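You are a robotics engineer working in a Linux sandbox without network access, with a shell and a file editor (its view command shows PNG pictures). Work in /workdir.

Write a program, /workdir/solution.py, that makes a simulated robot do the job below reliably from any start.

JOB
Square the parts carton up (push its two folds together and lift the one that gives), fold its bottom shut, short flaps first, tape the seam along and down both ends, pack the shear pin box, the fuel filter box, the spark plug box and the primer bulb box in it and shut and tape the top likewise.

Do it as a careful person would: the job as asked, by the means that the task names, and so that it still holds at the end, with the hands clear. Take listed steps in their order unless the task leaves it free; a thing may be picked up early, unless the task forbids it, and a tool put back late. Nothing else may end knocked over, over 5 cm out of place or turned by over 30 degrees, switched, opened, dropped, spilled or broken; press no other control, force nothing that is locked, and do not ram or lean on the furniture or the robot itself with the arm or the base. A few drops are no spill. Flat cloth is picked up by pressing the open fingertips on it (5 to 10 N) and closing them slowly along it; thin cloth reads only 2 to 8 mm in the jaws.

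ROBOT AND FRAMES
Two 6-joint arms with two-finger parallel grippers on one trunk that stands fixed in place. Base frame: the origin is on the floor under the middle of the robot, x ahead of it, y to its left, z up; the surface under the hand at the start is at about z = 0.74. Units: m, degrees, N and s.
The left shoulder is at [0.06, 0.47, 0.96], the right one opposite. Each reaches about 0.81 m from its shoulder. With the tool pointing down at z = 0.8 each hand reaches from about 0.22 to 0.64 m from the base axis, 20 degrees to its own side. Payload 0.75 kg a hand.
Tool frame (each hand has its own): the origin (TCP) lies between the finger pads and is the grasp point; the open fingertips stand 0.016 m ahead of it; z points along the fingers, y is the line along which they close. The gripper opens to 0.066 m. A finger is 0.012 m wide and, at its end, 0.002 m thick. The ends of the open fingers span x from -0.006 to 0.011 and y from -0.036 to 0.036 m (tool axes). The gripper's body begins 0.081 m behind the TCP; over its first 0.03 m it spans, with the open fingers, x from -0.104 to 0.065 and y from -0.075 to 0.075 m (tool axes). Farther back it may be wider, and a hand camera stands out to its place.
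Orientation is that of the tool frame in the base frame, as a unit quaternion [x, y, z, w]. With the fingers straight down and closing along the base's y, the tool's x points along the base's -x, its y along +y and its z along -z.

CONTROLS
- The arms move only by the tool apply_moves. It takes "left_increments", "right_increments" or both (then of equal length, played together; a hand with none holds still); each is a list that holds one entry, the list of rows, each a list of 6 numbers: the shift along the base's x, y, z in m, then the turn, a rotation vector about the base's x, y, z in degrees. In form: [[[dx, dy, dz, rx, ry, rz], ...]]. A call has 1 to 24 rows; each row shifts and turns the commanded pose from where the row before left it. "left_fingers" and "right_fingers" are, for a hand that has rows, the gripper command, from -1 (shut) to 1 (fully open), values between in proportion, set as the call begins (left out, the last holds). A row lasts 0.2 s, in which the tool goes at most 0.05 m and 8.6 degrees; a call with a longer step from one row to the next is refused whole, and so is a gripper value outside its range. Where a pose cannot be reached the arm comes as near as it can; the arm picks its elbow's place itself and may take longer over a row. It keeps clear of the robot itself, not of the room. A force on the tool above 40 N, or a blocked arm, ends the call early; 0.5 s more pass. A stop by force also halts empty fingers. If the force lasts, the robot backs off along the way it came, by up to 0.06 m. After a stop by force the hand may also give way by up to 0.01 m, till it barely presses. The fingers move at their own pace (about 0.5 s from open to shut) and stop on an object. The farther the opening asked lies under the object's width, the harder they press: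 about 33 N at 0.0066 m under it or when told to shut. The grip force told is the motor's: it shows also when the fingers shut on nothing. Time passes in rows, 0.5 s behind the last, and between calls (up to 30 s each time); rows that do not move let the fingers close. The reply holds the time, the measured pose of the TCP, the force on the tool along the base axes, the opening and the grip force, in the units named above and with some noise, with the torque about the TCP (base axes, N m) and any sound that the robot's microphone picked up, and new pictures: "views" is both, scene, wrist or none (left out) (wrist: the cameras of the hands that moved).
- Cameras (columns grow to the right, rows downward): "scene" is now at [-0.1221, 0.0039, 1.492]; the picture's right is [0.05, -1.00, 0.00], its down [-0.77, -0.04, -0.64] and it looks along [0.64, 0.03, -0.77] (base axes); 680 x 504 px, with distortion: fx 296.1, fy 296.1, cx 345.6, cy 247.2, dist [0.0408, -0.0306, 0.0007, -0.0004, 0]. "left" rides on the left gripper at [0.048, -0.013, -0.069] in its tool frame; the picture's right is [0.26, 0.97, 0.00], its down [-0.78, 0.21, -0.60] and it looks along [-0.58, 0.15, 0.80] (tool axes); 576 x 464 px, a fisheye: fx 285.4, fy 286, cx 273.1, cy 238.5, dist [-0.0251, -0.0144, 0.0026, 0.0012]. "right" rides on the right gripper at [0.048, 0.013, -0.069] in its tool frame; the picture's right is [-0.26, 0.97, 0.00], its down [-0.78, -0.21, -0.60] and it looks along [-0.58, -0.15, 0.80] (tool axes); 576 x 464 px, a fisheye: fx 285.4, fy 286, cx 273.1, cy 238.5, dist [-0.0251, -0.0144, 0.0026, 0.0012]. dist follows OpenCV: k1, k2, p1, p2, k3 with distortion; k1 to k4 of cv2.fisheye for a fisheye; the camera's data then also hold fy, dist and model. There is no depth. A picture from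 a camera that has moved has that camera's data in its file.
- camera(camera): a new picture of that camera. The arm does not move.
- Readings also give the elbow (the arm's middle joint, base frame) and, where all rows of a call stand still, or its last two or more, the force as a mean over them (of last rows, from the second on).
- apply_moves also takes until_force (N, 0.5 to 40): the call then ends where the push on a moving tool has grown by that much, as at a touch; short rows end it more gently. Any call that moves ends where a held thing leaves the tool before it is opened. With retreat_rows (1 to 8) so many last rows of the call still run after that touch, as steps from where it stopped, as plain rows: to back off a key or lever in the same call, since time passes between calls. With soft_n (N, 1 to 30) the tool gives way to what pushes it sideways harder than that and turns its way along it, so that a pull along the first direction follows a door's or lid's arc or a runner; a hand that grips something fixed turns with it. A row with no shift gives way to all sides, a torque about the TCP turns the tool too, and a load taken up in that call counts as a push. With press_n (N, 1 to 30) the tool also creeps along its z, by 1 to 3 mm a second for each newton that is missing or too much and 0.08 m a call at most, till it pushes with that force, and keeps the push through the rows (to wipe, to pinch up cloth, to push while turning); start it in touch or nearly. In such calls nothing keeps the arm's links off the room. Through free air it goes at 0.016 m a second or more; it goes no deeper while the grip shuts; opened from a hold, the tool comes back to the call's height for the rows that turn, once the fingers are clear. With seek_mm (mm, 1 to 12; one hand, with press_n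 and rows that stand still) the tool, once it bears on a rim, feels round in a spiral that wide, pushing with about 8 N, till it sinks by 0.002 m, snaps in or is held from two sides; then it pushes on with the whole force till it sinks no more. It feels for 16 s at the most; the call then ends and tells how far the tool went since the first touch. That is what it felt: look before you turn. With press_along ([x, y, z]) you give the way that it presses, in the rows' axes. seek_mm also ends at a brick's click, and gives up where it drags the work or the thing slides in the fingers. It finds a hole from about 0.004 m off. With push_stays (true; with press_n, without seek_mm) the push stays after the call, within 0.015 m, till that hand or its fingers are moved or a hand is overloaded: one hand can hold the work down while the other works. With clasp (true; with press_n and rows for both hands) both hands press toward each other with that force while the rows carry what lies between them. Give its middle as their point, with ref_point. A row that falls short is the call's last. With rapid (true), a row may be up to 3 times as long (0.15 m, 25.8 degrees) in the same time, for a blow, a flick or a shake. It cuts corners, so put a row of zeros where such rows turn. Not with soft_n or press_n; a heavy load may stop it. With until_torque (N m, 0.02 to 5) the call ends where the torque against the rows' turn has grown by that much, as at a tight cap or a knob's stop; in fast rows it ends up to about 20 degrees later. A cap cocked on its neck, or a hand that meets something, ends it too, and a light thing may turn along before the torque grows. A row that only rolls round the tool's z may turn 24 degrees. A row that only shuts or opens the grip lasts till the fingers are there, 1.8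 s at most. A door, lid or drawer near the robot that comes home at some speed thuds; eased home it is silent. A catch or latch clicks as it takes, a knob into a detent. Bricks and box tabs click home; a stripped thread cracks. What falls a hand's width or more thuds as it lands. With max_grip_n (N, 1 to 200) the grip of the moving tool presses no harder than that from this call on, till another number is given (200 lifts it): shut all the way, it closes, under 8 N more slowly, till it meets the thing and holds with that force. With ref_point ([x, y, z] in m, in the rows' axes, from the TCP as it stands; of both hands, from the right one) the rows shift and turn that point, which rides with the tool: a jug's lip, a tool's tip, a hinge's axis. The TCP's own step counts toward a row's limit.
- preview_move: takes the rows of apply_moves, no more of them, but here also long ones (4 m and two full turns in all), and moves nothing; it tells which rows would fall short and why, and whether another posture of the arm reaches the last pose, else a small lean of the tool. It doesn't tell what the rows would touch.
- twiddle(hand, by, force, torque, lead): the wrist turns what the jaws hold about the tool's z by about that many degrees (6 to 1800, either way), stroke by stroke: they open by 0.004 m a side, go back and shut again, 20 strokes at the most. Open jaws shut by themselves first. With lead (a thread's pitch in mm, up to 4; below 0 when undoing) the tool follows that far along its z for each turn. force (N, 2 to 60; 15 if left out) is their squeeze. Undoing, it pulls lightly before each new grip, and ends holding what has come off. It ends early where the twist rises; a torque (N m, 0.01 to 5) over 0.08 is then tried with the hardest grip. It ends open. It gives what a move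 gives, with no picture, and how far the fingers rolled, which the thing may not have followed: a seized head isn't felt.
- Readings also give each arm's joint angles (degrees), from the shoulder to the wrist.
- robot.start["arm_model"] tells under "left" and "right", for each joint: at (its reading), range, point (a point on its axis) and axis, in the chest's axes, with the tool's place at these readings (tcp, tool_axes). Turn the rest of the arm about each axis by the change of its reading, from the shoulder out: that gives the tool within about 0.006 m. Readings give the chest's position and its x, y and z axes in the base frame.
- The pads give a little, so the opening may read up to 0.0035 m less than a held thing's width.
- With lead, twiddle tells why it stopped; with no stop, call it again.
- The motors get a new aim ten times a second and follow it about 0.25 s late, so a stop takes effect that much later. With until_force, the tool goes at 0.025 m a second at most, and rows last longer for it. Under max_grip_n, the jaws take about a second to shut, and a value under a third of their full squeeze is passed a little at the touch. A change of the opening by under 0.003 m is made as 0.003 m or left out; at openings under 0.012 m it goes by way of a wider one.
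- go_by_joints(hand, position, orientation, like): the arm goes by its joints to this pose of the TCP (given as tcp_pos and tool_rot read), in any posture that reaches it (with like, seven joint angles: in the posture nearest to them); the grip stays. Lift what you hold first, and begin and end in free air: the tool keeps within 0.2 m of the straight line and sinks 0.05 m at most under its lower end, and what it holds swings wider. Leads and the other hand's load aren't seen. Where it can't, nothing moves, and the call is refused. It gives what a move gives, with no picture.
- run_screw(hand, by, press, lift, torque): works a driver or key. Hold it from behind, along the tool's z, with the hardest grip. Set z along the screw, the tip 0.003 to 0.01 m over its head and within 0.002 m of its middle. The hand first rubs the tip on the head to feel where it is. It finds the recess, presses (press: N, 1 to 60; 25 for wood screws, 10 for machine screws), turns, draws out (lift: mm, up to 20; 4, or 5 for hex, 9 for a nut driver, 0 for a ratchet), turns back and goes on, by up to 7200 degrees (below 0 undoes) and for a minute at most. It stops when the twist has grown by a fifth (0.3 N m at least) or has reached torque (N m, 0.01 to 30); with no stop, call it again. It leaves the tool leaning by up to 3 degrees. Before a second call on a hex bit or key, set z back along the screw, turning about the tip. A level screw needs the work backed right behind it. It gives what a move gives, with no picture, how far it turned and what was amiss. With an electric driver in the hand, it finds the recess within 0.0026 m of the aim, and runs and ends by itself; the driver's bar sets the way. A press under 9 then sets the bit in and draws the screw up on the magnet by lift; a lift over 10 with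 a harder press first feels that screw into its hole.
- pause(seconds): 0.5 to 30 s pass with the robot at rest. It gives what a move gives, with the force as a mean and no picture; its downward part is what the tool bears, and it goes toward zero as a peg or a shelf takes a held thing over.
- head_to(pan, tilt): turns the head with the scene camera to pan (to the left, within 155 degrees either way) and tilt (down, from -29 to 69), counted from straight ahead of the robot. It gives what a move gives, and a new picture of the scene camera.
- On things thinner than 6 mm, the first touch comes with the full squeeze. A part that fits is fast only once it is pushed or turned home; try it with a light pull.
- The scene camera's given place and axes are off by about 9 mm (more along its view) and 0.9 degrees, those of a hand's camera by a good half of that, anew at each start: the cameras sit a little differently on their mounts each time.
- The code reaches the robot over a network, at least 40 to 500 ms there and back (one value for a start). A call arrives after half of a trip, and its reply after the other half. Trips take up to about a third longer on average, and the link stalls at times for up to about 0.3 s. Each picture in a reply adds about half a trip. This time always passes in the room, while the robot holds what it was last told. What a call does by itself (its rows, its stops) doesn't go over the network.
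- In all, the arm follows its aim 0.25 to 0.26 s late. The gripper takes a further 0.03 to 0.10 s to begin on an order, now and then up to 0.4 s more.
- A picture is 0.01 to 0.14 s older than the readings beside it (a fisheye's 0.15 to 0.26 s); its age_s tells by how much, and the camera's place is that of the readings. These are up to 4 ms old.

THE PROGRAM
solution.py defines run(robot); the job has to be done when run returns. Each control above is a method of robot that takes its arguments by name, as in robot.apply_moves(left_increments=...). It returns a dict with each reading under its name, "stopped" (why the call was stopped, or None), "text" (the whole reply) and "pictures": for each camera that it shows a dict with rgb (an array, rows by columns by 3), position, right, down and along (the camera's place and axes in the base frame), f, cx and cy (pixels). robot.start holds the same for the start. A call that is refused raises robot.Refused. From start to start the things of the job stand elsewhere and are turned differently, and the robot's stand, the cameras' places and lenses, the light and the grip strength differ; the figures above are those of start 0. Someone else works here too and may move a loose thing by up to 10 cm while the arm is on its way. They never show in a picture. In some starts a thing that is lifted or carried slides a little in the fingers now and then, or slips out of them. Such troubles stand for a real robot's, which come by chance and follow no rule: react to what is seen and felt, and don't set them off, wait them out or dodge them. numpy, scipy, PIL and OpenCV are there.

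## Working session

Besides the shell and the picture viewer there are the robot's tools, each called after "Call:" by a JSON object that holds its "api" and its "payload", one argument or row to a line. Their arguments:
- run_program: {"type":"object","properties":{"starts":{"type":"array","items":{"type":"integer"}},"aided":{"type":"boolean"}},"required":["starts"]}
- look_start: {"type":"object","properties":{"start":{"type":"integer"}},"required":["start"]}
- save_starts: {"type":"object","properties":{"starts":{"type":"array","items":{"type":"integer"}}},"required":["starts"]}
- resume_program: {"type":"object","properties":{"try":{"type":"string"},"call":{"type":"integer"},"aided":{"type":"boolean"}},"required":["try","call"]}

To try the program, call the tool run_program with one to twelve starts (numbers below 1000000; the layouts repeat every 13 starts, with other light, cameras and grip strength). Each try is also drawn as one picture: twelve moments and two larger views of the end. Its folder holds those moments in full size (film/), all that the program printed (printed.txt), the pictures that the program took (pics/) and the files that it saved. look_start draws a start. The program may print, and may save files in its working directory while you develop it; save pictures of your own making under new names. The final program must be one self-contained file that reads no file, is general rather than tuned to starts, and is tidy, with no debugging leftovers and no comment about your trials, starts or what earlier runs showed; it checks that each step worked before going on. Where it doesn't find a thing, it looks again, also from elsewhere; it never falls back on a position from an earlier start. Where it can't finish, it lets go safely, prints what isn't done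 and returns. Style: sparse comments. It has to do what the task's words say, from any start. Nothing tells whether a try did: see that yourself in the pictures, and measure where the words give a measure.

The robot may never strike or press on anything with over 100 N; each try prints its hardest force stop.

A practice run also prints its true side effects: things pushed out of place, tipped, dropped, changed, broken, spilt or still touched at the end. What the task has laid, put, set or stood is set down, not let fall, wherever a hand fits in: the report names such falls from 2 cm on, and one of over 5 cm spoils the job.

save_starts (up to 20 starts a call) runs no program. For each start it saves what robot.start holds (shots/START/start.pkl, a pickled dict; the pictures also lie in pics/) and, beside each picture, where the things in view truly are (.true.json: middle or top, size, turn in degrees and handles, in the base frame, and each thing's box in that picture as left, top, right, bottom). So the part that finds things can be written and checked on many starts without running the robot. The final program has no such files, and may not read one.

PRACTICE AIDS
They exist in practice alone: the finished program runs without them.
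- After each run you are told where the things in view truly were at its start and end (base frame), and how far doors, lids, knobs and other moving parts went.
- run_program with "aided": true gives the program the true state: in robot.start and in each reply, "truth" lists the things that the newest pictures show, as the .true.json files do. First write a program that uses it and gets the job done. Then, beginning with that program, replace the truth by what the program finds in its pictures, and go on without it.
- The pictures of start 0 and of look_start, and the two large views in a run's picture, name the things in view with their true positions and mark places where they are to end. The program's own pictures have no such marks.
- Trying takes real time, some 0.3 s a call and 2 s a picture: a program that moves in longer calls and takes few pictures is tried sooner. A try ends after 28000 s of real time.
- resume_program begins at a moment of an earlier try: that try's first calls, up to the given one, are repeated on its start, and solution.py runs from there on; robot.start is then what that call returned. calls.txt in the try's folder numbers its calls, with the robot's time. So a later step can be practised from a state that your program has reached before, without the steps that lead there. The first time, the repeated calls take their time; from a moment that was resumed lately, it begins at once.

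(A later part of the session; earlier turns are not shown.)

```bash
cd /workdir; cat dev/work.py
```

```text
from contextlib import suppress
from see import *

# ---------------------------------------------------------------- room for the arms

TIP, EDGE = vec(0, 0, .016), vec(-.006, 0, .016)
OPEN, HOVER, HOME = {h: 1 for h in HANDS}, .08, vec(29, -20, 111, 0, 79, 0)
PLATFORM = Block(vec(-.1, 0, .7), np.eye(3), vec(.284, .62, .136))
FINGERS = np.array([(0, s * y, z, r) for s in (-1, 1) for y, z, r in
                    ((.034, .011, .005), (.04, -.015, .013), (.044, -.048, .024))])
GRIPPER = np.array([(x, y, -.086, .014) for x in (-.016, .01) for y in (-.06, 0, .06)]
                   + [(.05, 0, -.08, .018), (-.09, 0, -.118, .034), (0, 0, -.14, .04), (0, 0, -.2, .045)])
GRIP = vec(-.058, -.018, 0)
GUN = np.array([(*ROLL + p, .03) for p in ring(.026, 6)] + [(*ROLLER + w * Z, .018) for w in (-.012, .012)]
               + [(*HANDLE + u * X, .016) for u in (-.046, -.02, .006, .032)])


def placed(balls, p, R):
    return np.c_[p + balls[:, :3] @ R.T, balls[:, 3]]


def gaps(block, balls):
    return block.distance(balls[..., :3]) - balls[..., 3]


def short_of(least, value):
    return np.maximum(1 - np.asarray(value) / least, 0)


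def touch(point, R, tip=TIP, force=FREE[:3]):
    """The tool pose that has this spot of the fingers at a point and pushes with a force."""
    return point - R @ tip, R, wrench(force, R @ tip)


def solve(hand, first, *later):
    """Joint angles for a pose; the wrist is bent the other way round only if that suits the later poses far better."""
    def room(q):
        least = margin(q)
        for p, R, *_ in later:
            q = inverse(hand, p, R, q)
            least = min(least, margin(q))
        return least

    q = inverse(hand, *first[:2])
    if q is not None and later and min(room(wrap(other_wrist(q))), 25) > room(q) + 8:
        q = wrap(other_wrist(q))
    if margin(q) < 0:
        raise Failed(f'the {hand} hand does not reach {np.round(first[0], 3)}')
    return q


def opening(width):
    return min(width / .033 - 1, 1)


class Hands(Robot):
    """The arms in the scene, with what they hold."""
    scene = None

    def __init__(self, robot):
        super().__init__(robot)
        self.held, self.put_back = {h: GUN[:0] for h in HANDS}, {}

    def body(self, hand, q):
        p, R, _, at = chain(hand, q[:6])
        forearm = np.c_[at[3] + np.outer((.2, .4, .6, .8), at[2] - at[3]), [.035] * 4]
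        return np.r_[placed(np.r_[FINGERS, self.held[hand], GRIPPER], p, R), forearm]

    def both(self, pose, values, **extra):
        self.follow({h: [pose(h, v) for v in values] for h in HANDS}, **extra)

    def spot(self, hand, tip):
        p, R = self.pose(hand)
        return p + R @ tip

    def clearance(self, tracks):
        """The room between the arms at every stop of the tracks, and then that to each thing."""
        n = len(next(iter(tracks.values())))
        bodies = {h: np.array([self.body(h, q) for q in tracks[h]] if h in tracks else [self.body(h, self.arm[h].q)] * n)
                  for h in HANDS}
        left, right = bodies['left'][:, :, None], bodies['right'][:, None]
        room = [(norm(left[..., :3] - right[..., :3]) - left[..., 3] - right[..., 3]).min((1, 2))]
        return room + [gaps(block, bodies[h]).min(1) for h in tracks for block in [PLATFORM, *self.scene.solids()]]

    def crowding(self, tracks):
        return (short_of(.035, self.clearance(tracks)) ** 2).sum()

    def angles(self, hand, to):
        return solve(hand, to) if isinstance(to, tuple) else to

    def go_home(self, *hands):
        self.travel({h: HOME for h in hands}, hold=0)

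    def route(self, goal):
        """The tracks to these joint angles that keep best clear."""
        now, home = {h: self.arm[h].q for h in goal}, {h: HOME for h in goal}

        def raised(stop):
            return {h: q - vec(0, 14, 0, 0, 0, 0) for h, q in stop.items()}

        def tracks(stops):
            legs = [self.between(a, b) for a, b in zip([now] + stops, stops)]
            return {h: np.concatenate([leg[h] for leg in legs]) for h in goal}

        detours = [[], [raised(goal)], [raised(now), raised(goal)], [raised(now), home, raised(goal)]]
        return min((tracks(stops + [goal]) for stops in detours),
                   key=lambda t: self.crowding(t) + .01 * sum(map(len, t.values())))

    def travel(self, poses, **extra):
        """Through free air to poses or joint angles; an idle hand makes way."""
        goal = {h: self.angles(h, to) for h, to in poses.items()}
        idle = [h for h in HANDS if h not in goal and not self.arm[h].push.any() and not len(self.held[h])]
        if idle and self.clearance(self.route(goal))[0].min() < .05:
            self.play(self.route({h: HOME for h in idle}), hold=0)
        self.play(self.route(goal), **extra)
        for h, q in goal.items():
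            if self.joints(h)[4] * q[4] < -100:
                self.anchor(h, q)

    def viewpoint(self, hand, target, head, dip=50, far=.36):
        R = aim(head, 65 - dip)
        return target - far * aim(head, 90 - dip)[:, 2] - R @ vec(.048, 0, -.069), R

    def watch(self, target, hands=HANDS, dip=50, far=.36):
        """Pictures of a place, each hand looking from its own side."""
        poses = {}
        for h in hands:
            head = heading(target - shoulder(h))
            for lower, back in product(range(dip, 20, -8), (far, far + .08, far + .16)):
                q = inverse(h, *self.viewpoint(h, target, head - 12 * SIDE[h], lower, back))
                if margin(q) > 8 and q[2] > 30:
                    poses[h] = q
                    break
        if not poses:
            return []
        self.travel(poses, fingers={h: 1 for h in poses})
        return self.look(*poses)

    def face(self, target, normal):
        """A picture of a wall, from as nearly in front of it as a hand can get."""
        options = []
        for h, aside, dip, far in product(HANDS, range(-80, 81, 10), range(20, 71, 10), (.18, .24)):
            q = inverse(h, *self.viewpoint(h, target, heading(-normal) + aside, dip, far))
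            if margin(q) > 8 and q[2] > 30:
                room = min(gaps(block, self.body(h, q)).min() for block in [PLATFORM, *self.scene.solids()])
                options.append((min(cosd(aside) * cosd(dip), .75) + .002 * dip + .01 * (h == 'right') - (room < .03), h, q))
        _, h, q = max(options, key=lambda option: option[0])
        self.travel({other: q if other == h else HOME for other in HANDS}, fingers=OPEN)
        return self.look(h)


# ---------------------------------------------------------------- motions

def gun_frame(head, pitch):
    """The gun on edge, pointing along a heading and pitched up from level."""
    return rot(Z, head) @ rot(Y, -pitch) @ frame(Y, X)


# slanting along the handle, the pads hold the gun against twisting
GUN_GRIP = aim(0, 40, 180)


class Motions(Hands):
    """The single steps of the job. Each leaves in the scene what it expects to have done."""

    def expect(self, holds, complaint):
        if not holds:
            raise Failed(complaint)

    def carton_is(self, **changes):
        self.scene.carton = replace(self.scene.carton, **changes)

    def holds_nothing(self, hand):
        self.held[hand], self.arm[hand].load = GUN[:0], Arm.load
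        self.put_back.pop(hand, None)

    def pinch(self, *hands):
        self.play({h: [self.arm[h].q] for h in hands}, fingers={h: -1 for h in hands}, hold=4, max_grip_n=200)
        self.expect(all(.0008 < self.width(h) < .009 for h in hands), 'the fingers missed the flap')

    def let_go(self, *hands, to=.3):
        self.play({h: [self.arm[h].q] for h in hands}, fingers={h: to for h in hands}, hold=4, max_grip_n=200)

    def grasp(self, box, R):
        return touch(box.c + (box.half[2] - .012) * Z, R)[:2]

    def box_below(self, h, name):
        return self.scene.boxes[name]

    def take_box(self, h, name, box, R):
        """Returns the box as it lies in the tool's frame."""
        self.scene.boxes[name] = box
        p = self.grasp(box, R)[0]
        self.travel({h: (p + HOVER * Z, R)}, fingers={h: 1}, hold=0)
        self.scene.handled = name
        self.move(h, p + .035 * Z)
        seen = self.box_below(h, name)
        self.expect(seen.near(box, .015, 15), f'the {name} has been moved')
        p, R = self.grasp(seen, seen.R @ box.R.T @ R)
        self.move(h, p + .025 * Z, R, grip=opening(2 * seen.half[1] + .02))
        self.settle(h)
        self.move(h, p, step=.008)
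        self.settle(h)
        self.move(h, grip=-1, max_grip_n=12, hold=10)
        self.expect(abs(self.width(h) - 2 * seen.half[1]) < .008, f'the fingers missed the {name}')
        p, R = self.pose(h)
        inhand = Block((seen.c - p) @ R * (1, 0, 1), R.T @ seen.R, seen.half)
        self.held[h] = np.c_[inhand.c + (inhand.corners() - inhand.c) * .7, [.006] * 8]
        self.shift(h, .06 * Z, hold=0)
        return inhand

    def holding(self, inhand, box):
        """The tool pose that brings a held box to this place."""
        R = box.R @ inhand.R.T
        return box.c - R @ inhand.c, R

    def put_box(self, h, name, inhand, box, above):
        p, R = self.holding(inhand, box)
        self.move(h, p + above * Z, R)
        self.settle(h)
        self.move(h, p + .002 * Z, step=.01)
        self.let_go(h, to=opening(self.width(h) + .009))
        self.holds_nothing(h)
        self.move(h, p + above * Z, hold=0)
        self.scene.boxes[name], self.scene.handled = box, None

    def slide(self, hands, x, y, yaw):
        """Drag the flat carton under the fingertips; it takes two hands to turn it."""
        flat = self.scene.carton
        twist, way = wrap(yaw - flat.yaw), vec(x - flat.x, y - flat.y, 0)
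        across = rot(Z, 90 - twist / 2)[:, 0]
        radius = min(vec(.14, .09) / (np.abs(across @ rot(Z, flat.yaw))[:2] + 1e-6)) * (len(hands) - 1)

        def pose(h, t, up=0, force=0):
            point = vec(flat.x, flat.y, flat.table + .011 + up) + t * way + rot(Z, t * twist) @ across * radius * SIDE[h]
            drag = unit(way + np.cross(Z, across) * np.radians(twist) * radius * SIDE[h]) * (0 < t < 1)
            return touch(point, aim(heading(point - shoulder(h)), 25, 150), EDGE, force * (.45 * drag - Z))

        self.travel({h: pose(h, 0, .06) for h in hands}, fingers={h: -1 for h in hands}, hold=0)
        self.follow({h: [pose(h, 0, .01)] for h in hands})
        self.settle(*hands)
        self.follow({h: [pose(h, t, 0, 7) for t in np.linspace(0, 1, 12)] for h in hands}, step=.012)
        self.follow({h: [pose(h, 1), pose(h, 1, .06)] for h in hands}, hold=0)
        self.carton_is(x=x, y=y, yaw=yaw)

    def square(self, rise=.002, end=104):
        """Push the two folds together and lift the one that gives, with the left hand as a stop."""
        tube = self.scene.carton
        c, e, fold = vec(tube.x, tube.y, 0), tube.R[:, 0], .1 + .07 * cosd(tube.alpha)
        hinge = c + (.2 - fold) * e
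        tilt = {'left': 45, 'right': 30}
        level = {h: tube.table + .012 * sind(tilt[h]) for h in HANDS}

        def beside(h, gap, up, force=0, lean=0):
            point = c - SIDE[h] * (fold + gap) * e + (level[h] + up) * Z
            return touch(point, aim(heading(SIDE[h] * e), tilt[h] + lean), EDGE, -force * Z)

        def arc(angle, radius=.128):
            point = hinge + (tube.table + .004) * Z + radius * (cosd(angle) * e + sind(angle) * Z)
            return touch(point, aim(heading(-e), tilt['right']), EDGE)

        self.travel({h: beside(h, .022, .07) for h in HANDS}, fingers=OPEN, hold=0)
        self.both(lambda h, up: beside(h, .022, up), [.008])
        self.settle(*HANDS)
        self.both(lambda h, force: beside(h, .022, -.002, force), [0, 5], step=.005, hold=3)
        level = {h: self.spot(h, EDGE)[2] for h in HANDS}
        felt = np.mean([level[h] - .012 * sind(tilt[h]) for h in HANDS])
        self.scene.z = np.clip(felt, tube.table - .004, tube.table + .005)
        self.both(lambda h, up: beside(h, .014, up), [.006, rise])
        self.settle(*HANDS, within=.0008)
        self.both(lambda h, gap: beside(h, gap, rise), [.004, -.011 if tube.alpha < 8 else 0], step=.005)
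        angles = np.r_[max(tube.alpha - 15, 5):end:5, end]
        self.follow({'right': [arc(a) for a in angles[angles < 60]]}, step=.005, hold=0)
        self.move('left', *beside('left', -.005, rise + .003, 0, 9), hold=0)
        self.follow({'right': [arc(a) for a in angles[angles >= 60]]}, step=.005, hold=15)
        for alpha in (end, 45):
            x, y = (hinge + (.07 * cosd(alpha) - .1) * e)[:2]
            self.carton_is(table=self.scene.z, x=x, y=y, alpha=alpha)
        self.follow({'right': [arc(a) for a in (92, 80, 68, 56, 44)] + [arc(36, .15), arc(36, .19), arc(48, .24)]},
                    step=.01, hold=0)
        self.follow({'left': [beside('left', .015, .012, 0, 9), beside('left', .04, .1)]}, hold=0)

    def stand(self, x, y, bend=40, slant=25):
        """Take the tube by the near flap of its upper wall and stand it on its far end."""
        tube, h = self.scene.carton, 'right'
        e, n = tube.R[:, 0], tube.R[:, 2]
        root = .048 * n + (.002 + .07 * sind(tube.alpha)) * Z + .07 * cosd(tube.alpha) * e

        def pose(t, up=0):
            Q, flap = rot(-e, 90 * t), rot(-e, 90 * t + bend * (1 - t))
            centre = vec(tube.x + t * (x - tube.x), tube.y + t * (y - tube.y),
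                         tube.table + up + .119 * sind(90 * t) + (tube.c[2] - tube.table) * cosd(90 * t))
            z = -flap @ (n * cosd(slant) + e * sind(slant))
            return centre + Q @ root + .047 * flap @ n, frame(z, np.cross(z, flap @ Z))

        p, R = pose(0, -.024)
        self.travel({h: (p + .04 * n + .08 * Z, R)}, fingers={h: 1}, hold=0)
        self.move(h, p + .04 * n)
        self.settle(h)
        self.move(h, p, step=.01)
        self.move(h, *pose(0), grip=-1, step=.005)
        self.pinch(h)
        self.follow({h: [pose(t, .003 + .024 * t * t) for t in np.linspace(.1, 1, 10)]}, step=.012, spin=4, hold=4)
        self.move(h, *pose(1), step=.004)
        self.let_go(h)
        self.shift(h, .06 * Z, hold=0)
        self.carton_is(stance='standing', x=x, y=y, alpha=tube.alpha - 6)

    def shear(self, x, y, yaw):
        """Work the corner creases by the two long flaps till the tube stays square."""
        start = self.scene.carton

        def pose(h, t, alpha, up=0):
            a, m, _ = rot(Z, start.yaw + t * wrap(yaw - start.yaw)).T
            centre = start.top + t * vec(x - start.x, y - start.y, 0) + (FLAP - .012 + up) * Z
            wall = .07 * (cosd(alpha) * a + sind(alpha) * m) + .002 * m
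            return centre + SIDE[h] * (wall - .045 * a), aim(heading(SIDE[h] * a), 40)

        self.travel({h: pose(h, 0, start.alpha, .06) for h in HANDS}, fingers={h: .5 for h in HANDS}, hold=0)
        self.both(lambda h, alpha: pose(h, 0, alpha), [start.alpha])
        self.settle(*HANDS)
        self.pinch(*HANDS)
        self.both(lambda h, alpha: pose(h, 1, alpha), [65, 80, 95, 110, 120, 130, 143], step=.01, hold=3)
        self.both(lambda h, alpha: pose(h, 1, alpha), [125, 110, 100, 90], step=.01)
        self.let_go(*HANDS)
        self.both(lambda h, up: pose(h, 1, 90, up), [.06], hold=0)
        self.carton_is(x=x, y=y, yaw=yaw, alpha=90)

    def fold_short(self, depth=.04, gap=.0185):
        """Each hand folds a short flap in with one finger and nips it toward its wall, so that it springs back level."""
        carton = self.scene.carton
        a, m, _ = carton.R.T
        out = {h: -SIDE[h] * a for h in HANDS}
        if abs(a[1]) > .7:
            R = {h: aim(heading(-out[h]), 15, 90 * SIDE[h]) for h in HANDS}
            aside, come = 0, {h: .06 * Z + .01 * out[h] for h in HANDS}
        else:
            R = {h: rot(np.cross(Z, out[h]), t) @ aim(heading(-SIDE[h] * m), 34) for h, t in zip(HANDS, (12, -5))}
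            aside, come = .02, {h: .03 * Z + .12 * SIDE[h] * m + .01 * out[h] for h in HANDS}
        hinge = {h: carton.top - .004 * Z + .1 * out[h] - SIDE[h] * aside * m for h in HANDS}
        inner = {h: -np.sign(R[h][:, 1] @ out[h]) * Y for h in HANDS}

        def pose(h, angle, off=0, by=0):
            along, face = cosd(angle) * Z - sind(angle) * out[h], cosd(angle) * out[h] + sind(angle) * Z
            return touch(hinge[h] + .044 * along + (.004 + off) * face + by, R[h], TIP + .033 * inner[h],
                         -face * np.clip(angle / 45, 0, 2))

        def astride(h):
            return touch(hinge[h] - depth * Z + (.003 - gap) * out[h], R[h], TIP + gap / 2 * inner[h])

        self.travel({h: pose(h, 0, .014, come[h]) for h in HANDS}, fingers=OPEN, hold=0)
        self.both(lambda h, off: pose(h, 0, off), [.022, .014])
        self.settle(*HANDS)
        self.follow({h: [pose(h, t) for t in range(0, 121, 15)] + [astride(h)] for h in HANDS}, step=.008)
        self.settle(*HANDS, within=.002)
        with suppress(Stopped):  # a nip that barely touches counts as a lost hold
            self.let_go(*HANDS, to=opening(gap))
        self.play({h: [self.arm[h].q] for h in HANDS}, hold=22)  # the crease takes its set slowly
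        self.let_go(*HANDS, to=1)
        self.both(pose, [120, 105, 90, 70], step=.008, hold=0)
        self.both(lambda h, up: pose(h, 70, 0, come[h] + up * Z), [.04], hold=0)
        self.carton_is(short=90)

    def turn_by_flap(self, x, y, yaw):
        """Lift the standing carton by a long flap and set it down elsewhere."""
        start, h = self.scene.carton, 'right'
        first, last = wrap(vec(start.yaw, yaw) + 135, 180) - 135

        def pose(t, up):
            a, m, _ = rot(Z, first + t * (last - first)).T
            centre = start.top + t * vec(x - start.x, y - start.y, 0)
            return centre + .072 * m + (FLAP - .014 + up) * Z, aim(heading(-a), 40)

        self.travel({'left': HOME, h: pose(0, .06)}, fingers={h: .5}, hold=0)
        self.move(h, *pose(0, 0))
        self.settle(h)
        self.pinch(h)
        self.follow({h: [pose(t, .012) for t in np.linspace(0, 1, 13)]}, hold=0)
        self.move(h, *pose(1, 0), step=.006)
        self.let_go(h)
        self.move(h, *pose(1, .06), hold=0)
        self.carton_is(x=x, y=y, yaw=yaw)

    def on_lid(self, aside, force=0, up=0, back=.04):
        """The left hand's fingertips on the lid: on the seam one to each flap, else both beside the tape."""
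        carton = self.scene.carton
        a, m, _ = carton.R.T
        return touch(carton.top - back * a + aside * m + (.006 + up) * Z, aim(heading(-m) + 35 * (aside == 0), 55), TIP, -force * Z)

    def fold_long(self):
        """Fold both long flaps down; the left hand stays and holds them."""
        carton = self.scene.carton
        a, m, _ = carton.R.T
        R = {'left': aim(heading(-m), 55), 'right': aim(heading(m), 45)}

        def pose(h, angle, radius=.04, off=0, force=0):
            out = SIDE[h] * m
            along, face = cosd(angle) * Z - sind(angle) * out, cosd(angle) * out + sind(angle) * Z
            return touch(carton.top + .072 * out + radius * along + (.003 + off) * face, R[h], TIP, -force * face)

        self.travel({h: pose(h, 0, .09, .11) for h in HANDS}, fingers=OPEN, hold=0)
        self.both(lambda h, radius: pose(h, 0, radius, .08), [.022])
        self.settle(*HANDS)
        self.follow({h: [pose(h, 0, .03, .025)] + [pose(h, t, force=min(t / 5, 4.5)) for t in range(0, 76, 15)] for h in HANDS},
                    step=.007)
        self.expect(all((self.spot(h, TIP) - carton.top) @ m * SIDE[h] < .046 for h in HANDS), 'a long flap jams')
        self.follow({h: [pose(h, 90, .04, .004, 9)] for h in HANDS}, step=.006)
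        self.carton_is(left=90, right=90)
        self.follow({'left': [self.on_lid(.03, 0, .01, 0), self.on_lid(.02, 0, .012), self.on_lid(0, 0, .012)]}, step=.008)
        self.settle('left', within=.002)
        self.move('left', *self.on_lid(0, 12), step=.006)
        self.follow({'right': [pose('right', 90, .04, .03), pose('right', 0, .1, .1)]}, hold=0)

    def gun_pose(self, roller, G, force=FREE[:3]):
        return touch(roller, G @ GUN_GRIP, (ROLLER - GRIP) @ GUN_GRIP, force)

    def gun_on_its_nose(self, gun, t, up):
        """The gun with its roller end on the table, from lying (0) to hanging (1) under the hand."""
        G = turn(t * turn_of(gun_frame(150, -105) @ gun.R.T)) @ gun.R
        roller = gun.c + gun.R @ GRIP + G @ (ROLLER - GRIP)
        nose = .0125 * norm(G[2, :2]) + .029 * abs(G[2, 2])
        return self.gun_pose(vec(*roller[:2], self.scene.z + nose + up), G)

    def holds_gun(self, grip=GRIP, R=GUN_GRIP, weight=4):
        self.held['right'] = placed(GUN, -grip @ R, R.T)
        self.arm['right'].load = weight, (.022 * X - grip) @ R

    def gun_is_there(self):
        return True

    def grip_gun(self, p, R):
        h = 'right'
        self.travel({h: (p + HOVER * Z, R)}, fingers={h: 1}, hold=0)
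        self.scene.handled = 'tape gun'
        self.move(h, p + .035 * Z)
        self.expect(self.gun_is_there(), 'the tape gun has been moved')
        self.settle(h)
        self.move(h, p, step=.01)
        self.move(h, grip=-1, hold=4, max_grip_n=200)
        self.expect(.016 < self.width(h) < .032, 'the fingers missed the tape gun')

    def release_gun(self, gun):
        h = 'right'
        self.let_go(h, to=1)
        self.holds_nothing(h)
        self.shift(h, .07 * Z, hold=0)
        self.scene.gun, self.scene.handled = gun, None

    def drag_gun(self, to, R):
        """Slide the gun over the table by the end of its handle."""
        gun, grip = self.scene.gun, HANDLE - .044 * X
        self.grip_gun(gun.c + gun.R @ grip, gun.R @ R)
        self.holds_gun(grip, R, 0)
        self.move('right', to.c + to.R @ grip, to.R @ R, step=.012, spin=3)
        self.settle('right', within=.004)
        self.release_gun(to)

    def take_gun(self):
        gun, h = self.scene.gun, 'right'
        self.grip_gun(*self.gun_on_its_nose(gun, 0, 0)[:2])
        self.holds_gun(weight=2)
        self.follow({h: [self.gun_on_its_nose(gun, t, .002) for t in np.linspace(0, 1, 16)]}, hold=0)
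        self.holds_gun()
        self.move(h, *self.gun_on_its_nose(gun, 1, .1), hold=0)

    def lay_gun(self, gun):
        h = 'right'
        self.travel({h: self.gun_on_its_nose(gun, 1, .1)}, hold=0)
        self.move(h, *self.gun_on_its_nose(gun, 1, .014))
        self.holds_gun(weight=2)
        self.follow({h: [self.gun_on_its_nose(gun, t, .008 * min(4 * t, 1)) for t in np.linspace(1, 0, 16)]}, hold=0)
        self.arm[h].load = Arm.load
        self.move(h, *self.gun_on_its_nose(gun, 0, 0))
        self.release_gun(gun)

    def tape(self, low=-150, start=-.046, depth=-.058):
        """Roll the tape up the far wall, along the seam and down the near wall, feeling for each face, and cut it."""
        carton, h, r = self.scene.carton, 'right', .0125
        a, top, end = carton.R[:, 0], carton.top + .002 * Z, LONG + r
        lid = 0

        def pose(s, z, pitch, along=0, up=0):
            return self.gun_pose(top + s * a + (z + lid) * Z, gun_frame(heading(-a), pitch), along * a + up * Z)

        def roll(*stops):
            """Returns where the roller has got to, along the seam and in height."""
            self.follow({h: [pose(*stop) for stop in stops]}, step=.006, spin=3)
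            self.expect(self.width(h) > .016, 'the tape gun has left the hand')
            return ((self.spot(h, (ROLLER - GRIP) @ GUN_GRIP) - top) @ carton.R)[::2]

        def along_lid(s, pitch, drag=-2):
            got, height = roll((s, r, pitch, drag, -8))
            self.expect(abs(got - s) < .016 and abs(height - r) < .02, 'the roller is caught')
            return height - r

        def meet_wall(s, z, pitch, way):
            """Inward till the tape starts, the gun begins to pry the jaws open, or the roller to climb the edge."""
            self.heard, least = [], np.inf
            for s in s + way * np.arange(0, .029, .004):
                got, height = roll((s, z, pitch, 2.5 * way))
                signs = vec(self.width(h) / .0005, height / .0045)
                least = np.minimum(least, signs)
                if self.has_heard('rip') and way < 0 or (signs - least).max() > 1 or (s - got) * way > .011:
                    break
            return s, got

        self.move('left', *self.on_lid(0, 15))
        self.travel({h: pose(end + .02, .02, -100)}, hold=0)
        self.move(h, *pose(end + .014, start, -100))
        self.settle(h)
        s, got = meet_wall(end, start, -100, -1)
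        landing = np.clip(got - .017, .085, .1)
        roll((s - .002, start + .006, -100, -3, 1.5), (s - .002, .004, -100, -3, 1.5), (landing + .004, .024, -100, -2, 1),
             (landing, .022, -100))
        for _ in range(2):
            lid = along_lid(landing, -100, -1)
        self.heard = []
        lid = along_lid(.035, -90)
        lid = along_lid(.035, -90, 0)
        self.expect(self.has_heard('rip'), 'the tape does not take')
        self.follow({'left': [self.on_lid(0), self.on_lid(0, 0, .015), self.on_lid(.048, 0, .015),
                              self.on_lid(.048), self.on_lid(.048, 18)]}, step=.008)
        for s in (-.02, -.075):
            lid = along_lid(s, -90)
        roll((-.078, r, -110, 0, -7), (-.078, r - .003, low, 0, -8))
        for s in -end - vec(.005, .013, .021):
            if roll((s, r - .003, low, -1, -8), (s, -.01, low))[1] < lid:
                break
        s, _ = meet_wall(s + .006, -.01, low, 1)
        self.expect(roll((s + .002, -.02, low, 3, -1), (s + .005, -.032, low, 3, -1))[1] < lid - .018, 'the roller is caught')
        roll((s + .01, depth, low, 3, -1))
        self.heard = []
        for pitch in range(-138, -113, 6):
            if not self.has_heard('snap'):
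                roll((s + .008, depth, pitch, 3))
        roll((s - .012, depth, -130), (s - .035, depth, -125), (s - .035, .04, -115))

    def leave_lid(self):
        self.follow({'left': [self.on_lid(.048, 0, .06), self.on_lid(.14, 0, .12)]}, hold=0)

    def clasp(self, x, y, yaw, flip=False):
        """Carry the carton between the fingertips of both hands, or turn it over on the way."""
        start, half = self.scene.carton, WIDE

        def pose(h, t, force=0, up=0, gap=0, lean=0):
            Q, angle = rot(Z, start.yaw + t * wrap(yaw - start.yaw)), 180 * t * flip
            T, out = Q @ rot(Y, -angle), SIDE[h] * Q[:, 1]
            height = .104 * sind(angle) + max(.118 * cosd(angle), -.05 * cosd(angle)) if flip else start.c[2] - start.table + .005
            centre = vec(start.x + t * (x - start.x), start.y + t * (y - start.y), start.table + height + up)
            R = T @ aim(-90 * SIDE[h], 90 + 14 * t, 180) if flip else T @ aim(-90 * SIDE[h], 80)
            return touch(centre + .01 * T[:, 2] + (half + gap) * out, rot(np.cross(out, Z), lean) @ R, EDGE, -force * out)

        self.travel({h: solve(h, pose(h, 0, 0, .12, .085, 35), *(pose(h, t / 6) for t in range(7))) for h in HANDS},
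                    fingers=OPEN, hold=0)
        self.follow({h: [pose(h, 0, 0, .01, .08, 30), pose(h, 0, 0, 0, .012)] for h in HANDS})
        self.settle(*HANDS)
        self.both(lambda h, force: pose(h, 0, force), [0, 11], step=.006)
        half = norm(self.spot('left', EDGE) - self.spot('right', EDGE)) / 2
        self.expect(abs(half - WIDE) < .015, 'the hands missed the carton')
        self.both(lambda h, t: pose(h, t, 11, .018 if flip else .012), np.linspace(0, 1, 33 if flip else 4),
                  step=.02 if flip else .01, hold=0)
        self.both(lambda h, t: pose(h, t, 11, 0, 0, 6 * flip), [1], step=.005)
        self.follow({h: [pose(h, 1, 0, 0, .003, 6 * flip), pose(h, 1, 0, .01, .08, 30), pose(h, 1, 0, .14, .085, 35)]
                     for h in HANDS}, step=.015, hold=0)
        self.carton_is(x=x, y=y, yaw=yaw)
        if flip:
            self.carton_is(stance='sitting', short=0, left=0, right=0)

    def splay(self, end=105):
        """Bend the long flaps outward, out of the hands' way."""
        carton = self.scene.carton
        m = carton.R[:, 1]

        def pose(h, angle, radius=.05, off=0):
            out = SIDE[h] * m
            along, face = cosd(angle) * Z + sind(angle) * out, sind(angle) * Z - cosd(angle) * out
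            R = aim(heading(-out), 10, 90)
            return touch(carton.top + .072 * out + radius * along + (.003 + off) * face, R,
                         TIP - .034 * np.sign(R[:, 1] @ out) * Y)

        self.travel({h: pose(h, 0, .11, .015) for h in HANDS}, fingers=OPEN, hold=0)
        self.both(lambda h, off: pose(h, 0, .05, off), [.012])
        self.settle(*HANDS)
        self.both(pose, [*range(0, 91, 15), end], step=.008, hold=3)
        self.both(pose, [90, 70, 55], step=.008, hold=0)
        self.both(lambda h, off: pose(h, 55, .09, off), [.07], hold=0)
        self.carton_is(left=-50, right=-50)
```

```bash
cd /workdir; cat dev/see.py
```

```text
from dataclasses import dataclass, replace
from itertools import product
from scipy.optimize import minimize
from core import *

# ---------------------------------------------------------------- shapes

BOXES = {'shear pin box': ('green', (.066, .044, .024)), 'fuel filter box': ('yellow', (.075, .040, .036)),
         'spark plug box': ('blue', (.090, .026, .026)), 'primer bulb box': ('red', (.052, .036, .032))}
LONG, WIDE, HIGH, FLAP = .104, .074, .048, .07
TABLE_HALF = vec(.38, .69, .3)
RANGES = {'alpha': (0, 135), 'short': (-20, 100), 'left': (-100, 92), 'right': (-100, 92)}
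CORNERS = np.array(list(product((-1, 1), repeat=3)), float)


@dataclass
class Block:
    c: np.ndarray
    R: np.ndarray
    half: np.ndarray

    @property
    def yaw(self):
        return heading(self.R[:, 0])

    def corners(self):
        return self.c + CORNERS * self.half @ self.R.T

    def turned(self, angle):
        return replace(self, R=rot(Z, angle) @ self.R)

    def quarters(self):
        """The same block, with its first axis pointing to each of its four sides."""
        return [Block(self.c, rot(Z, 90 * k) @ self.R, self.half[[k % 2, 1 - k % 2, 2]]) for k in range(4)]

    def near(self, other, within, angle):
        return norm(self.c - other.c) < within and abs(wrap(self.yaw - other.yaw)) < angle

    def distance(self, points):
        d = np.abs((points - self.c) @ self.R) - self.half
        return norm(np.maximum(d, 0)) + np.minimum(d.max(-1), 0)


@dataclass
class Carton:
    """The tube of four walls: lying on a long wall, standing on its flaps, or sitting on its shut bottom."""
    stance: str
    table: float
    x: float
    y: float
    yaw: float
    alpha: float = 90
    short: float = 0
    left: float = 0
    right: float = 0

    @property
    def c(self):
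        rise = {'lying': .004 + .07 * sind(self.alpha), 'standing': .119, 'sitting': .05}[self.stance]
        return vec(self.x, self.y, self.table + rise)

    @property
    def R(self):
        """Along the long walls, across them, and along the tube toward the end that is worked on."""
        return rot(Z, self.yaw) @ rot(X, 90 * (self.stance == 'lying'))

    @property
    def top(self):
        return self.c + HIGH * Z

    def panels(self):
        b = vec(cosd(self.alpha), sind(self.alpha), 0)
        across, below = vec(b[1], -b[0], 0), 90 * (self.stance == 'sitting')
        out = []
        for mid, half, inward, hinge, angle in ((LONG * X, WIDE * b, -across, HIGH - .004, self.short),
                                                (-LONG * X, WIDE * b, across, HIGH - .004, self.short),
                                                (WIDE * b, LONG * X, -Y, HIGH, self.left),
                                                (-WIDE * b, LONG * X, Y, HIGH, self.right)):
            ends = np.array([half, -half])
            out.append(mid + np.r_[ends + hinge * Z, ends[::-1] - hinge * Z])
            for s, bend in ((1, angle), (-1, below)):
                root = mid + .95 * ends + s * hinge * Z
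                out.append(np.r_[root, root[::-1] + FLAP * (s * cosd(bend) * Z + sind(bend) * inward)])
        return self.c + np.array(out) @ self.R.T

    def bounds(self):
        local = self.panels().reshape(-1, 3) @ self.R
        return Block(self.R @ (local.max(0) + local.min(0)) / 2, self.R, np.ptp(local, axis=0) / 2)


def flat_carton(x, y, yaw, z):
    return [Block(vec(x, y, z + .004), rot(Z, yaw), vec(.171, .117, .004)).corners()]


def lying_gun(x, y, yaw, z):
    return [vec(x, y, z + .029) + part @ rot(Z, yaw).T for part in GUN_PARTS]


def ring(r, n=14):
    return r * np.array([[cosd(a), sind(a), 0] for a in np.arange(n) * 360 / n])


ROLL, ROLLER, HANDLE = vec(.037, .0105, 0), vec(.141, -.05, 0), vec(-.0936, -.018, 0)
GUN_PARTS = [ROLL + np.r_[ring(.052) - .024 * Z, ring(.052) + .024 * Z], HANDLE + CORNERS * (.06, .0115, .013)]


# ---------------------------------------------------------------- vision

# direction in the plane of log(red / green) and log(green / blue), its spread, and the least saturation
HUES = {'card': (57, 15, .18), 'tape': (59, 12, .68), 'green': (143, 25, .3), 'yellow': (79, 11, .65),
        'blue': (228, 28, .22), 'red': (12, 17, .5), 'gun': (34, 38, .5)}


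def colours(rgb, table):
    """Hue, saturation and brightness, measured against the table's colour."""
    level = np.log((rgb.astype(np.float32) + 8) / (np.float32(table) + 8))
    u, v = level[..., 0] - level[..., 1], level[..., 1] - level[..., 2]
    return np.degrees(np.arctan2(v, u)), np.hypot(u, v), np.exp(level.max(-1))


def evidence(rgb, table, kind):
    """From -1 to 1: whether each pixel has this kind of colour. Dark and glaring pixels tell nothing."""
    hue, strength, light = colours(rgb, table)
    if kind == 'table':
        return np.clip(np.minimum((.1 - strength) / .03, (.2 - np.abs(np.log(light))) / .05), -1, 1)
    centre, spread, least = HUES[kind]
    w = np.clip(np.minimum((spread - np.abs(wrap(hue - centre))) / 4, (strength / least - 1) / .3), -1, 1)
    telling = strength < 1.5 * least if kind == 'card' else (light < 1.4) | (strength > least)
    return w * np.where(w > 0, light > .42, (light > .62) & telling)


class Sight:
    """A picture straightened around a point, with each pixel's evidence for one kind of colour."""
    SIZE = 280

    def __init__(self, view, centre, radius, kind, scene):
        self.p, self.R = view.p, frame(centre - view.p, view.R[:, 0])
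        self.k = self.SIZE / 2 / min(radius / norm(centre - view.p), 1.3)
        g = (np.arange(self.SIZE) - self.SIZE / 2) / self.k
        rays = np.dstack([*np.meshgrid(g, g), np.ones((self.SIZE,) * 2)]) @ self.R.T
        rgb, clear = scene.sample(view, self.p + rays)
        self.w = (evidence(rgb, scene.colour[view.hand], kind) * clear).astype(np.float32)
        if kind in ('card', 'gun'):
            self.w *= scene.backs(self.p, rays, kind) | (self.w < 0)

    def mask(self, solids):
        mask = np.zeros(self.w.shape, np.uint8)
        for corners in solids:
            c = (corners - self.p) @ self.R
            u = (c[:, :2] / np.maximum(c[:, 2:], .02) * self.k + self.SIZE / 2) * 16
            cv2.fillConvexPoly(mask, cv2.convexHull(u.astype(np.int32)), 1, cv2.LINE_8, 4)
        return mask

    def score(self, solids):
        mask = self.mask(solids)
        return cv2.mean(self.w, mask)[0] * cv2.countNonZero(mask)


def fit(sights, shape, guesses, scale, start=None):
    """Parameters for which the outlines of shape(*parameters) best cover the evidence."""
    def cost(t):
        solids = shape(*t * scale)
        return -sum(s.score(solids) for s in sights)

    def descend(t, size, rounds):
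        simplex = t + size * np.r_[np.zeros((1, len(t))), np.eye(len(t))]
        return minimize(cost, t, method='Nelder-Mead',
                        options=dict(initial_simplex=simplex, xatol=.02, fatol=2, maxfev=rounds * len(t))).x

    scale = np.array(scale, float)
    best = min((descend(np.array(g) / scale, 1, 25) for g in guesses), key=cost)
    for size in (-1, .4, -.2):
        best = descend(best, size, 50)
    return best * scale


def agreement(sights, solids):
    """Share of the evidence in and just round the outlines that they explain, and how much of them is seen."""
    hit = miss = seen = area = 0
    for s in sights:
        mask = s.mask(solids) > 0
        rim = (cv2.dilate(mask.astype(np.uint8), np.ones((25, 25))) > 0) & ~mask
        hit += np.maximum(s.w[mask], 0).sum()
        miss += np.maximum(-s.w[mask], 0).sum() + np.maximum(s.w[rim], 0).sum()
        seen = max(seen, np.abs(s.w[mask]).sum() / (mask.sum() + 1))
    return hit / (hit + miss + 1), seen


class Scene:
    """What the hand cameras have found on the table."""
    carton = gun = handled = None
    CELL = .004
    GRID = np.dstack([*np.meshgrid(np.arange(.1, 1.2, CELL), np.arange(-1, 1, CELL), indexing='ij')])

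    def __init__(self, views, points):
        self.z, self.boxes = .745, {}
        self.clear = {h: cv2.erode(clear_pixels([v for v in views if v.hand == h]).astype(np.uint8), np.ones((7, 7)))
                      for h in HANDS}
        self.find_leaflet(points)
        self.find_table(views)

    def solids(self):
        return [self.table, self.leaflet, self.carton.bounds(), *self.loose()]

    def loose(self, but=None):
        """The gun and the boxes, without the one that is being handled."""
        things = [(name, box) for name, box in self.boxes.items()]
        if self.gun:
            things += [('tape gun', Block(self.gun.c + self.gun.R @ c, self.gun.R, half))
                       for c, half in ((HANDLE, vec(.062, .013, .016)), (.07 * X, vec(.085, .063, .029)))]
        return [block for name, block in things if name not in (self.handled, but)]

    def sample(self, view, points):
        u = view.project(points).astype(np.float32)
        return cv2.remap(view.rgb, u, None, cv2.INTER_LINEAR), cv2.remap(self.clear[view.hand], u, None, cv2.INTER_NEAREST)

    def level(self, height):
        return np.dstack([self.GRID, np.full(self.GRID.shape[:2], self.z + height)])

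    def plan(self, views, kind, height):
        """Mean evidence for a colour on a level over the table, as a map."""
        total = count = 0
        points = self.level(height)
        for v in views:
            rgb, clear = self.sample(v, points)
            w = evidence(rgb, self.colour[v.hand], kind) * clear
            total, count = total + w, count + np.abs(w)
        return total / (count + .3)

    def blobs(self, mask, width):
        """Centre, size and heading of the patches that are this wide, largest first."""
        n = int(width / self.CELL) | 1
        mask = cv2.morphologyEx(mask.astype(np.uint8), cv2.MORPH_OPEN, cv2.getStructuringElement(cv2.MORPH_ELLIPSE, (n, n)))
        found = []
        for outline in sorted(cv2.findContours(mask, cv2.RETR_EXTERNAL, cv2.CHAIN_APPROX_SIMPLE)[0],
                              key=cv2.contourArea, reverse=True):
            c, size, angle = cv2.minAreaRect(self.GRID[outline[:, 0, 1], outline[:, 0, 0]].astype(np.float32))
            found.append((vec(*c), vec(max(size), min(size)), angle + 90 * (size[0] < size[1])))
        return found

    def inland(self, points):
        """How far inside the table's edge."""
        return (self.table.half - np.abs((points - self.table.c) @ self.table.R))[..., :2].min(-1)

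    def off_flat(self, points):
        """How far beside the carton; under zero is on it while it lies flat."""
        if self.carton.alpha:
            return np.maximum(self.carton.bounds().distance(points), 0)
        return Block(self.carton.c, rot(Z, self.carton.yaw), vec(.171, .117, 1)).distance(points)

    def resting(self, x, y, yaw, half):
        return Block(vec(x, y, self.z + half[2] + .008 * (self.off_flat(vec(x, y, self.z)) < 0)), rot(Z, yaw), half)

    def behind_leaflet(self, eye, rays):
        sheet = self.leaflet
        far = (sheet.c - eye) @ sheet.R[:, 0] / (rays @ sheet.R[:, 0] + 1e-12)
        return (far > 0) & (sheet.distance(eye + rays * far[..., None]) < .012)

    def backs(self, eye, rays, kind):
        """Which rays have the bare table behind them, not something of a like colour."""
        def on_level(height):
            return eye + rays * ((self.z + height - eye[2]) / np.minimum(rays[..., 2:], -1e-3))

        plain = (self.inland(on_level(0)) > .008) & ~self.behind_leaflet(eye, rays)
        if self.gun and kind != 'gun':
            plain &= norm(on_level(.025) - self.gun.c - self.gun.R @ vec(.06, 0, 0)) > .105
        return plain

    def sights(self, views, centre, radius, kind, most=6):
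        sights = [Sight(v, centre, radius, kind, self) for v in views
                  if unit(centre - v.p) @ v.R[:, 2] > .45]
        return sorted(sights, key=lambda s: -np.abs(s.w[70:210, 70:210]).mean() * s.R[2, 2] ** 2 / (.2 + norm(centre - s.p)))[:most]

    def find_table(self, views):
        points, sheet = self.level(0)[::3, ::3], self.leaflet
        near = (sheet.distance(points) < .25) & ((points - sheet.c) @ sheet.R[:, 0] < 0)
        self.colour = {}
        for h in HANDS:
            seen = [self.sample(v, points) for v in views if v.hand == h]
            rgb = np.concatenate([rgb[(clear > 0) & near] for rgb, clear in seen])
            rgb = rgb[rgb.max(1) < 1.4 * rgb.min(1)]
            colour = max(rgb[::len(rgb) // 60], key=lambda c: evidence(rgb[::4], c, 'table').sum())
            for _ in range(3):
                colour = np.median(rgb[evidence(rgb, colour, 'table') > 0], 0)
            self.colour[h] = colour
        cells, w = self.GRID[::2, ::2].reshape(-1, 2), self.plan(views, 'table', 0)[::2, ::2].ravel() + .2

        def cost(t):
            inside = TABLE_HALF[:2] - np.abs((cells - t[:2]) @ rot(Z, t[2] * 100)[:2, :2])
            return -w @ np.clip(inside.min(1) / .016 + .5, 0, 1)

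        t = min((minimize(cost, np.r_[sheet.c[:2], (sheet.yaw + k) / 100], method='Powell',
                          options=dict(xtol=1e-3, direc=.03 * np.eye(3))) for k in (-15, 15)), key=lambda r: r.fun).x
        self.table = Block(vec(*t[:2], self.z - TABLE_HALF[2]), rot(Z, t[2] * 100), TABLE_HALF)

    def find_leaflet(self, points):
        """The printed sheet that leans back by 30 degrees behind the work."""
        p = points[(norm(points[:, :2]) < 1.2) & (np.abs(points[:, 2] - self.z - .14) < .12)]

        def on_sheet(yaw):
            R = rot(Z, yaw) @ rot(Y, 30)
            local = (p - self.z * Z) @ R
            for axis, width in ((0, .012), (1, .42)):
                within = np.abs(local[:, axis] - local[:, axis, None] - width / 2) <= width / 2
                local = local[within[within.sum(1).argmax()]]
            return local, R

        local, R = max(map(on_sheet, range(-120, 120)), key=lambda found: len(found[0]))
        if len(local) < 30:
            raise Failed('the leaflet is not found')
        depth = np.median(local[:, 0])
        centre = vec(depth, (local[:, 1].min() + local[:, 1].max()) / 2, .153 + depth * np.tan(np.radians(30)))
        self.leaflet = Block(self.z * Z + R @ centre, R, vec(.003, .213, .153))

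    def open_table(self):
        points = self.level(0)
        local = (points - self.leaflet.c) @ self.leaflet.R
        return (self.inland(points) > -.02) & ((local[..., 0] < -.005) | (np.abs(local[..., 1]) > .23))

    def find_flat(self, views):
        """The flat carton, its yaw pointing to the fold that lifts, and the table's height under it."""
        for c, size, yaw in self.blobs((self.plan(views, 'card', .01) > 0) & self.open_table(), .08):
            sights = self.sights(views, vec(*c, self.z), .28, 'card', 8)
            x, y, yaw, z = fit(sights, flat_carton, [(*c, yaw, self.z)], (.01, .01, 3, .005))
            share, seen = agreement(sights, flat_carton(x, y, yaw, z))
            if share < .85 or seen < .4:
                continue
            e, n, _ = rot(Z, yaw).T
            across = np.r_[-.11:-.055:.004, .055:.11:.004]
            points = vec(x, y, z + .008) + np.r_[-.06:.0601:.001][:, None, None] * e + across[:, None] * n
            shades = [rgb.mean((1, 2)) for rgb, clear in (self.sample(v, points) for v in views) if clear.all()]
            shade = sum(s / np.median(s) for s in shades)
            slot_ahead = shade[80:100].min() < shade[20:40].min()
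            return Carton('lying', z, x, y, wrap(yaw + 180 * slot_ahead), alpha=0)

    def fit_carton(self, views, guess, *free):
        """The carton near a guess, with some angles left free, and how well it explains the pictures."""
        names = ('x', 'y', 'yaw') + free

        def carton(*values):
            return replace(guess, **{k: np.clip(v, *RANGES.get(k, (-999, 999))) for k, v in zip(names, values)})

        def shape(*values):
            if guess.alpha == 0 and not free:
                return flat_carton(*values, self.z)
            return carton(*values).panels()

        sights = self.sights(views, guess.c, .3, 'card')
        values = fit(sights, shape, [[getattr(guess, k) for k in names]], (.012, .012, 6) + (12,) * len(free))
        share, seen = agreement(sights, shape(*values))
        return carton(*values), share * (seen > .3)

    def fit_gun(self, sights, guess):
        x, y, yaw = fit(sights, lambda *t: lying_gun(*t, self.z), [guess], (.01, .01, 4))
        share, seen = agreement(sights, lying_gun(x, y, yaw, self.z))
        if share > .7 and seen > .3:
            return Block(vec(x, y, self.z + .029), rot(Z, yaw), vec(.154, .063, .029))

    def find_gun(self, views):
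        def about_roll(x, y, yaw):
            return (*(vec(x, y, 0) - rot(Z, yaw) @ ROLL)[:2], yaw)

        for c, _, _ in self.blobs((self.plan(views, 'gun', .04) > 0) & self.open_table(), .06):
            sights = self.sights(views, vec(*c, self.z + .03), .24, 'gun')
            c = fit(sights, lambda x, y: lying_gun(*about_roll(x, y, 0), self.z)[:1], [c], (.02, .02))
            gun = self.fit_gun(sights, max((about_roll(*c, yaw) for yaw in range(-180, 180, 5)),
                                           key=lambda g: sum(s.score(lying_gun(*g, self.z)) for s in sights)))
            if gun:
                return gun

    def find_box(self, name, views):
        kind, size = BOXES[name]
        mask = cv2.morphologyEx((self.plan(views, kind, .022) > 0).astype(np.uint8), cv2.MORPH_CLOSE, np.ones((3, 3))) & self.open_table()
        if self.gun:
            mask &= np.minimum(norm(self.level(.029) - self.gun.c - self.gun.R @ ROLL) - .055,
                               Block(self.gun.c + self.gun.R @ HANDLE, self.gun.R, vec(.07, .022, 1)).distance(self.level(0))) > 0
        found = []
        for c, extent, yaw in self.blobs(mask, .012)[:3]:
            sights = self.sights(views, vec(*c, self.z + .015), .085, kind, 4)
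            for order in ((0, 1, 2), (0, 2, 1)):
                half = np.array(size)[list(order)] / 2
                box = self.resting(*fit(sights, lambda *t: [self.resting(*t, half).corners()],
                                        [(*c, yaw + k) for k in (0, 60, 120)], (.006, .006, 15)), half)
                share, seen = agreement(sights, [box.corners()])
                found.append((share * (seen > .3) - .08 * (order[1] == 2), box))
        share, box = max(found, key=lambda f: f[0], default=(0, None))
        return box if share > .6 else None

    def tape_on(self, views, start, along, normal, length):
        """For every 2 mm of a line on the carton, whether it is more orange than the card to its sides."""
        across = np.array([-.047, 0, .047])[:, None] + np.r_[-.006:.007:.002]
        points = start + np.arange(0, length, .002)[:, None, None] * along + across.reshape(-1, 1) * np.cross(along, normal)
        found = np.zeros(len(points), bool)
        for view in views:
            if unit(view.p - start) @ normal > .1:
                rgb, clear = self.sample(view, points)
                orange = np.where(clear, np.log(cv2.blur(rgb, (1, 3)) + 8.) @ (2, -1, -1), np.nan)
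                left, middle, right = orange.reshape(-1, *across.shape).mean(2).T
                found |= middle - np.fmax(left, right) > .07
        return found

    def is_packed(self, name, views, box):
        """Whether a good part of a box's top shows within the carton's walls."""
        height = box.c[2] + box.half[2] - self.z
        inside = Block(self.carton.c, self.carton.R, vec(LONG, WIDE, 1)).distance(self.level(height)) < 0
        area = (self.plan(views, BOXES[name][0], height)[inside] > 0).sum() * self.CELL ** 2
        return area > box.half[0] * box.half[1]

    def find_held(self, name, view, box):
        """A box between the fingers, which may have slid or swung about the line on which they close."""
        along, across, down = view.tool[1].T

        def block(x, z, swing):
            return Block(box.c + x * along + z * down, rot(across, swing) @ box.R, box.half)

        sights = [Sight(view, box.c, .075, BOXES[name][0], self)]
        found = block(*fit(sights, lambda *t: [block(*t).corners()], [(0, 0, 0)], (.005, .004, 6)))
        return found if agreement(sights, [found.corners()])[0] > .6 else None
```

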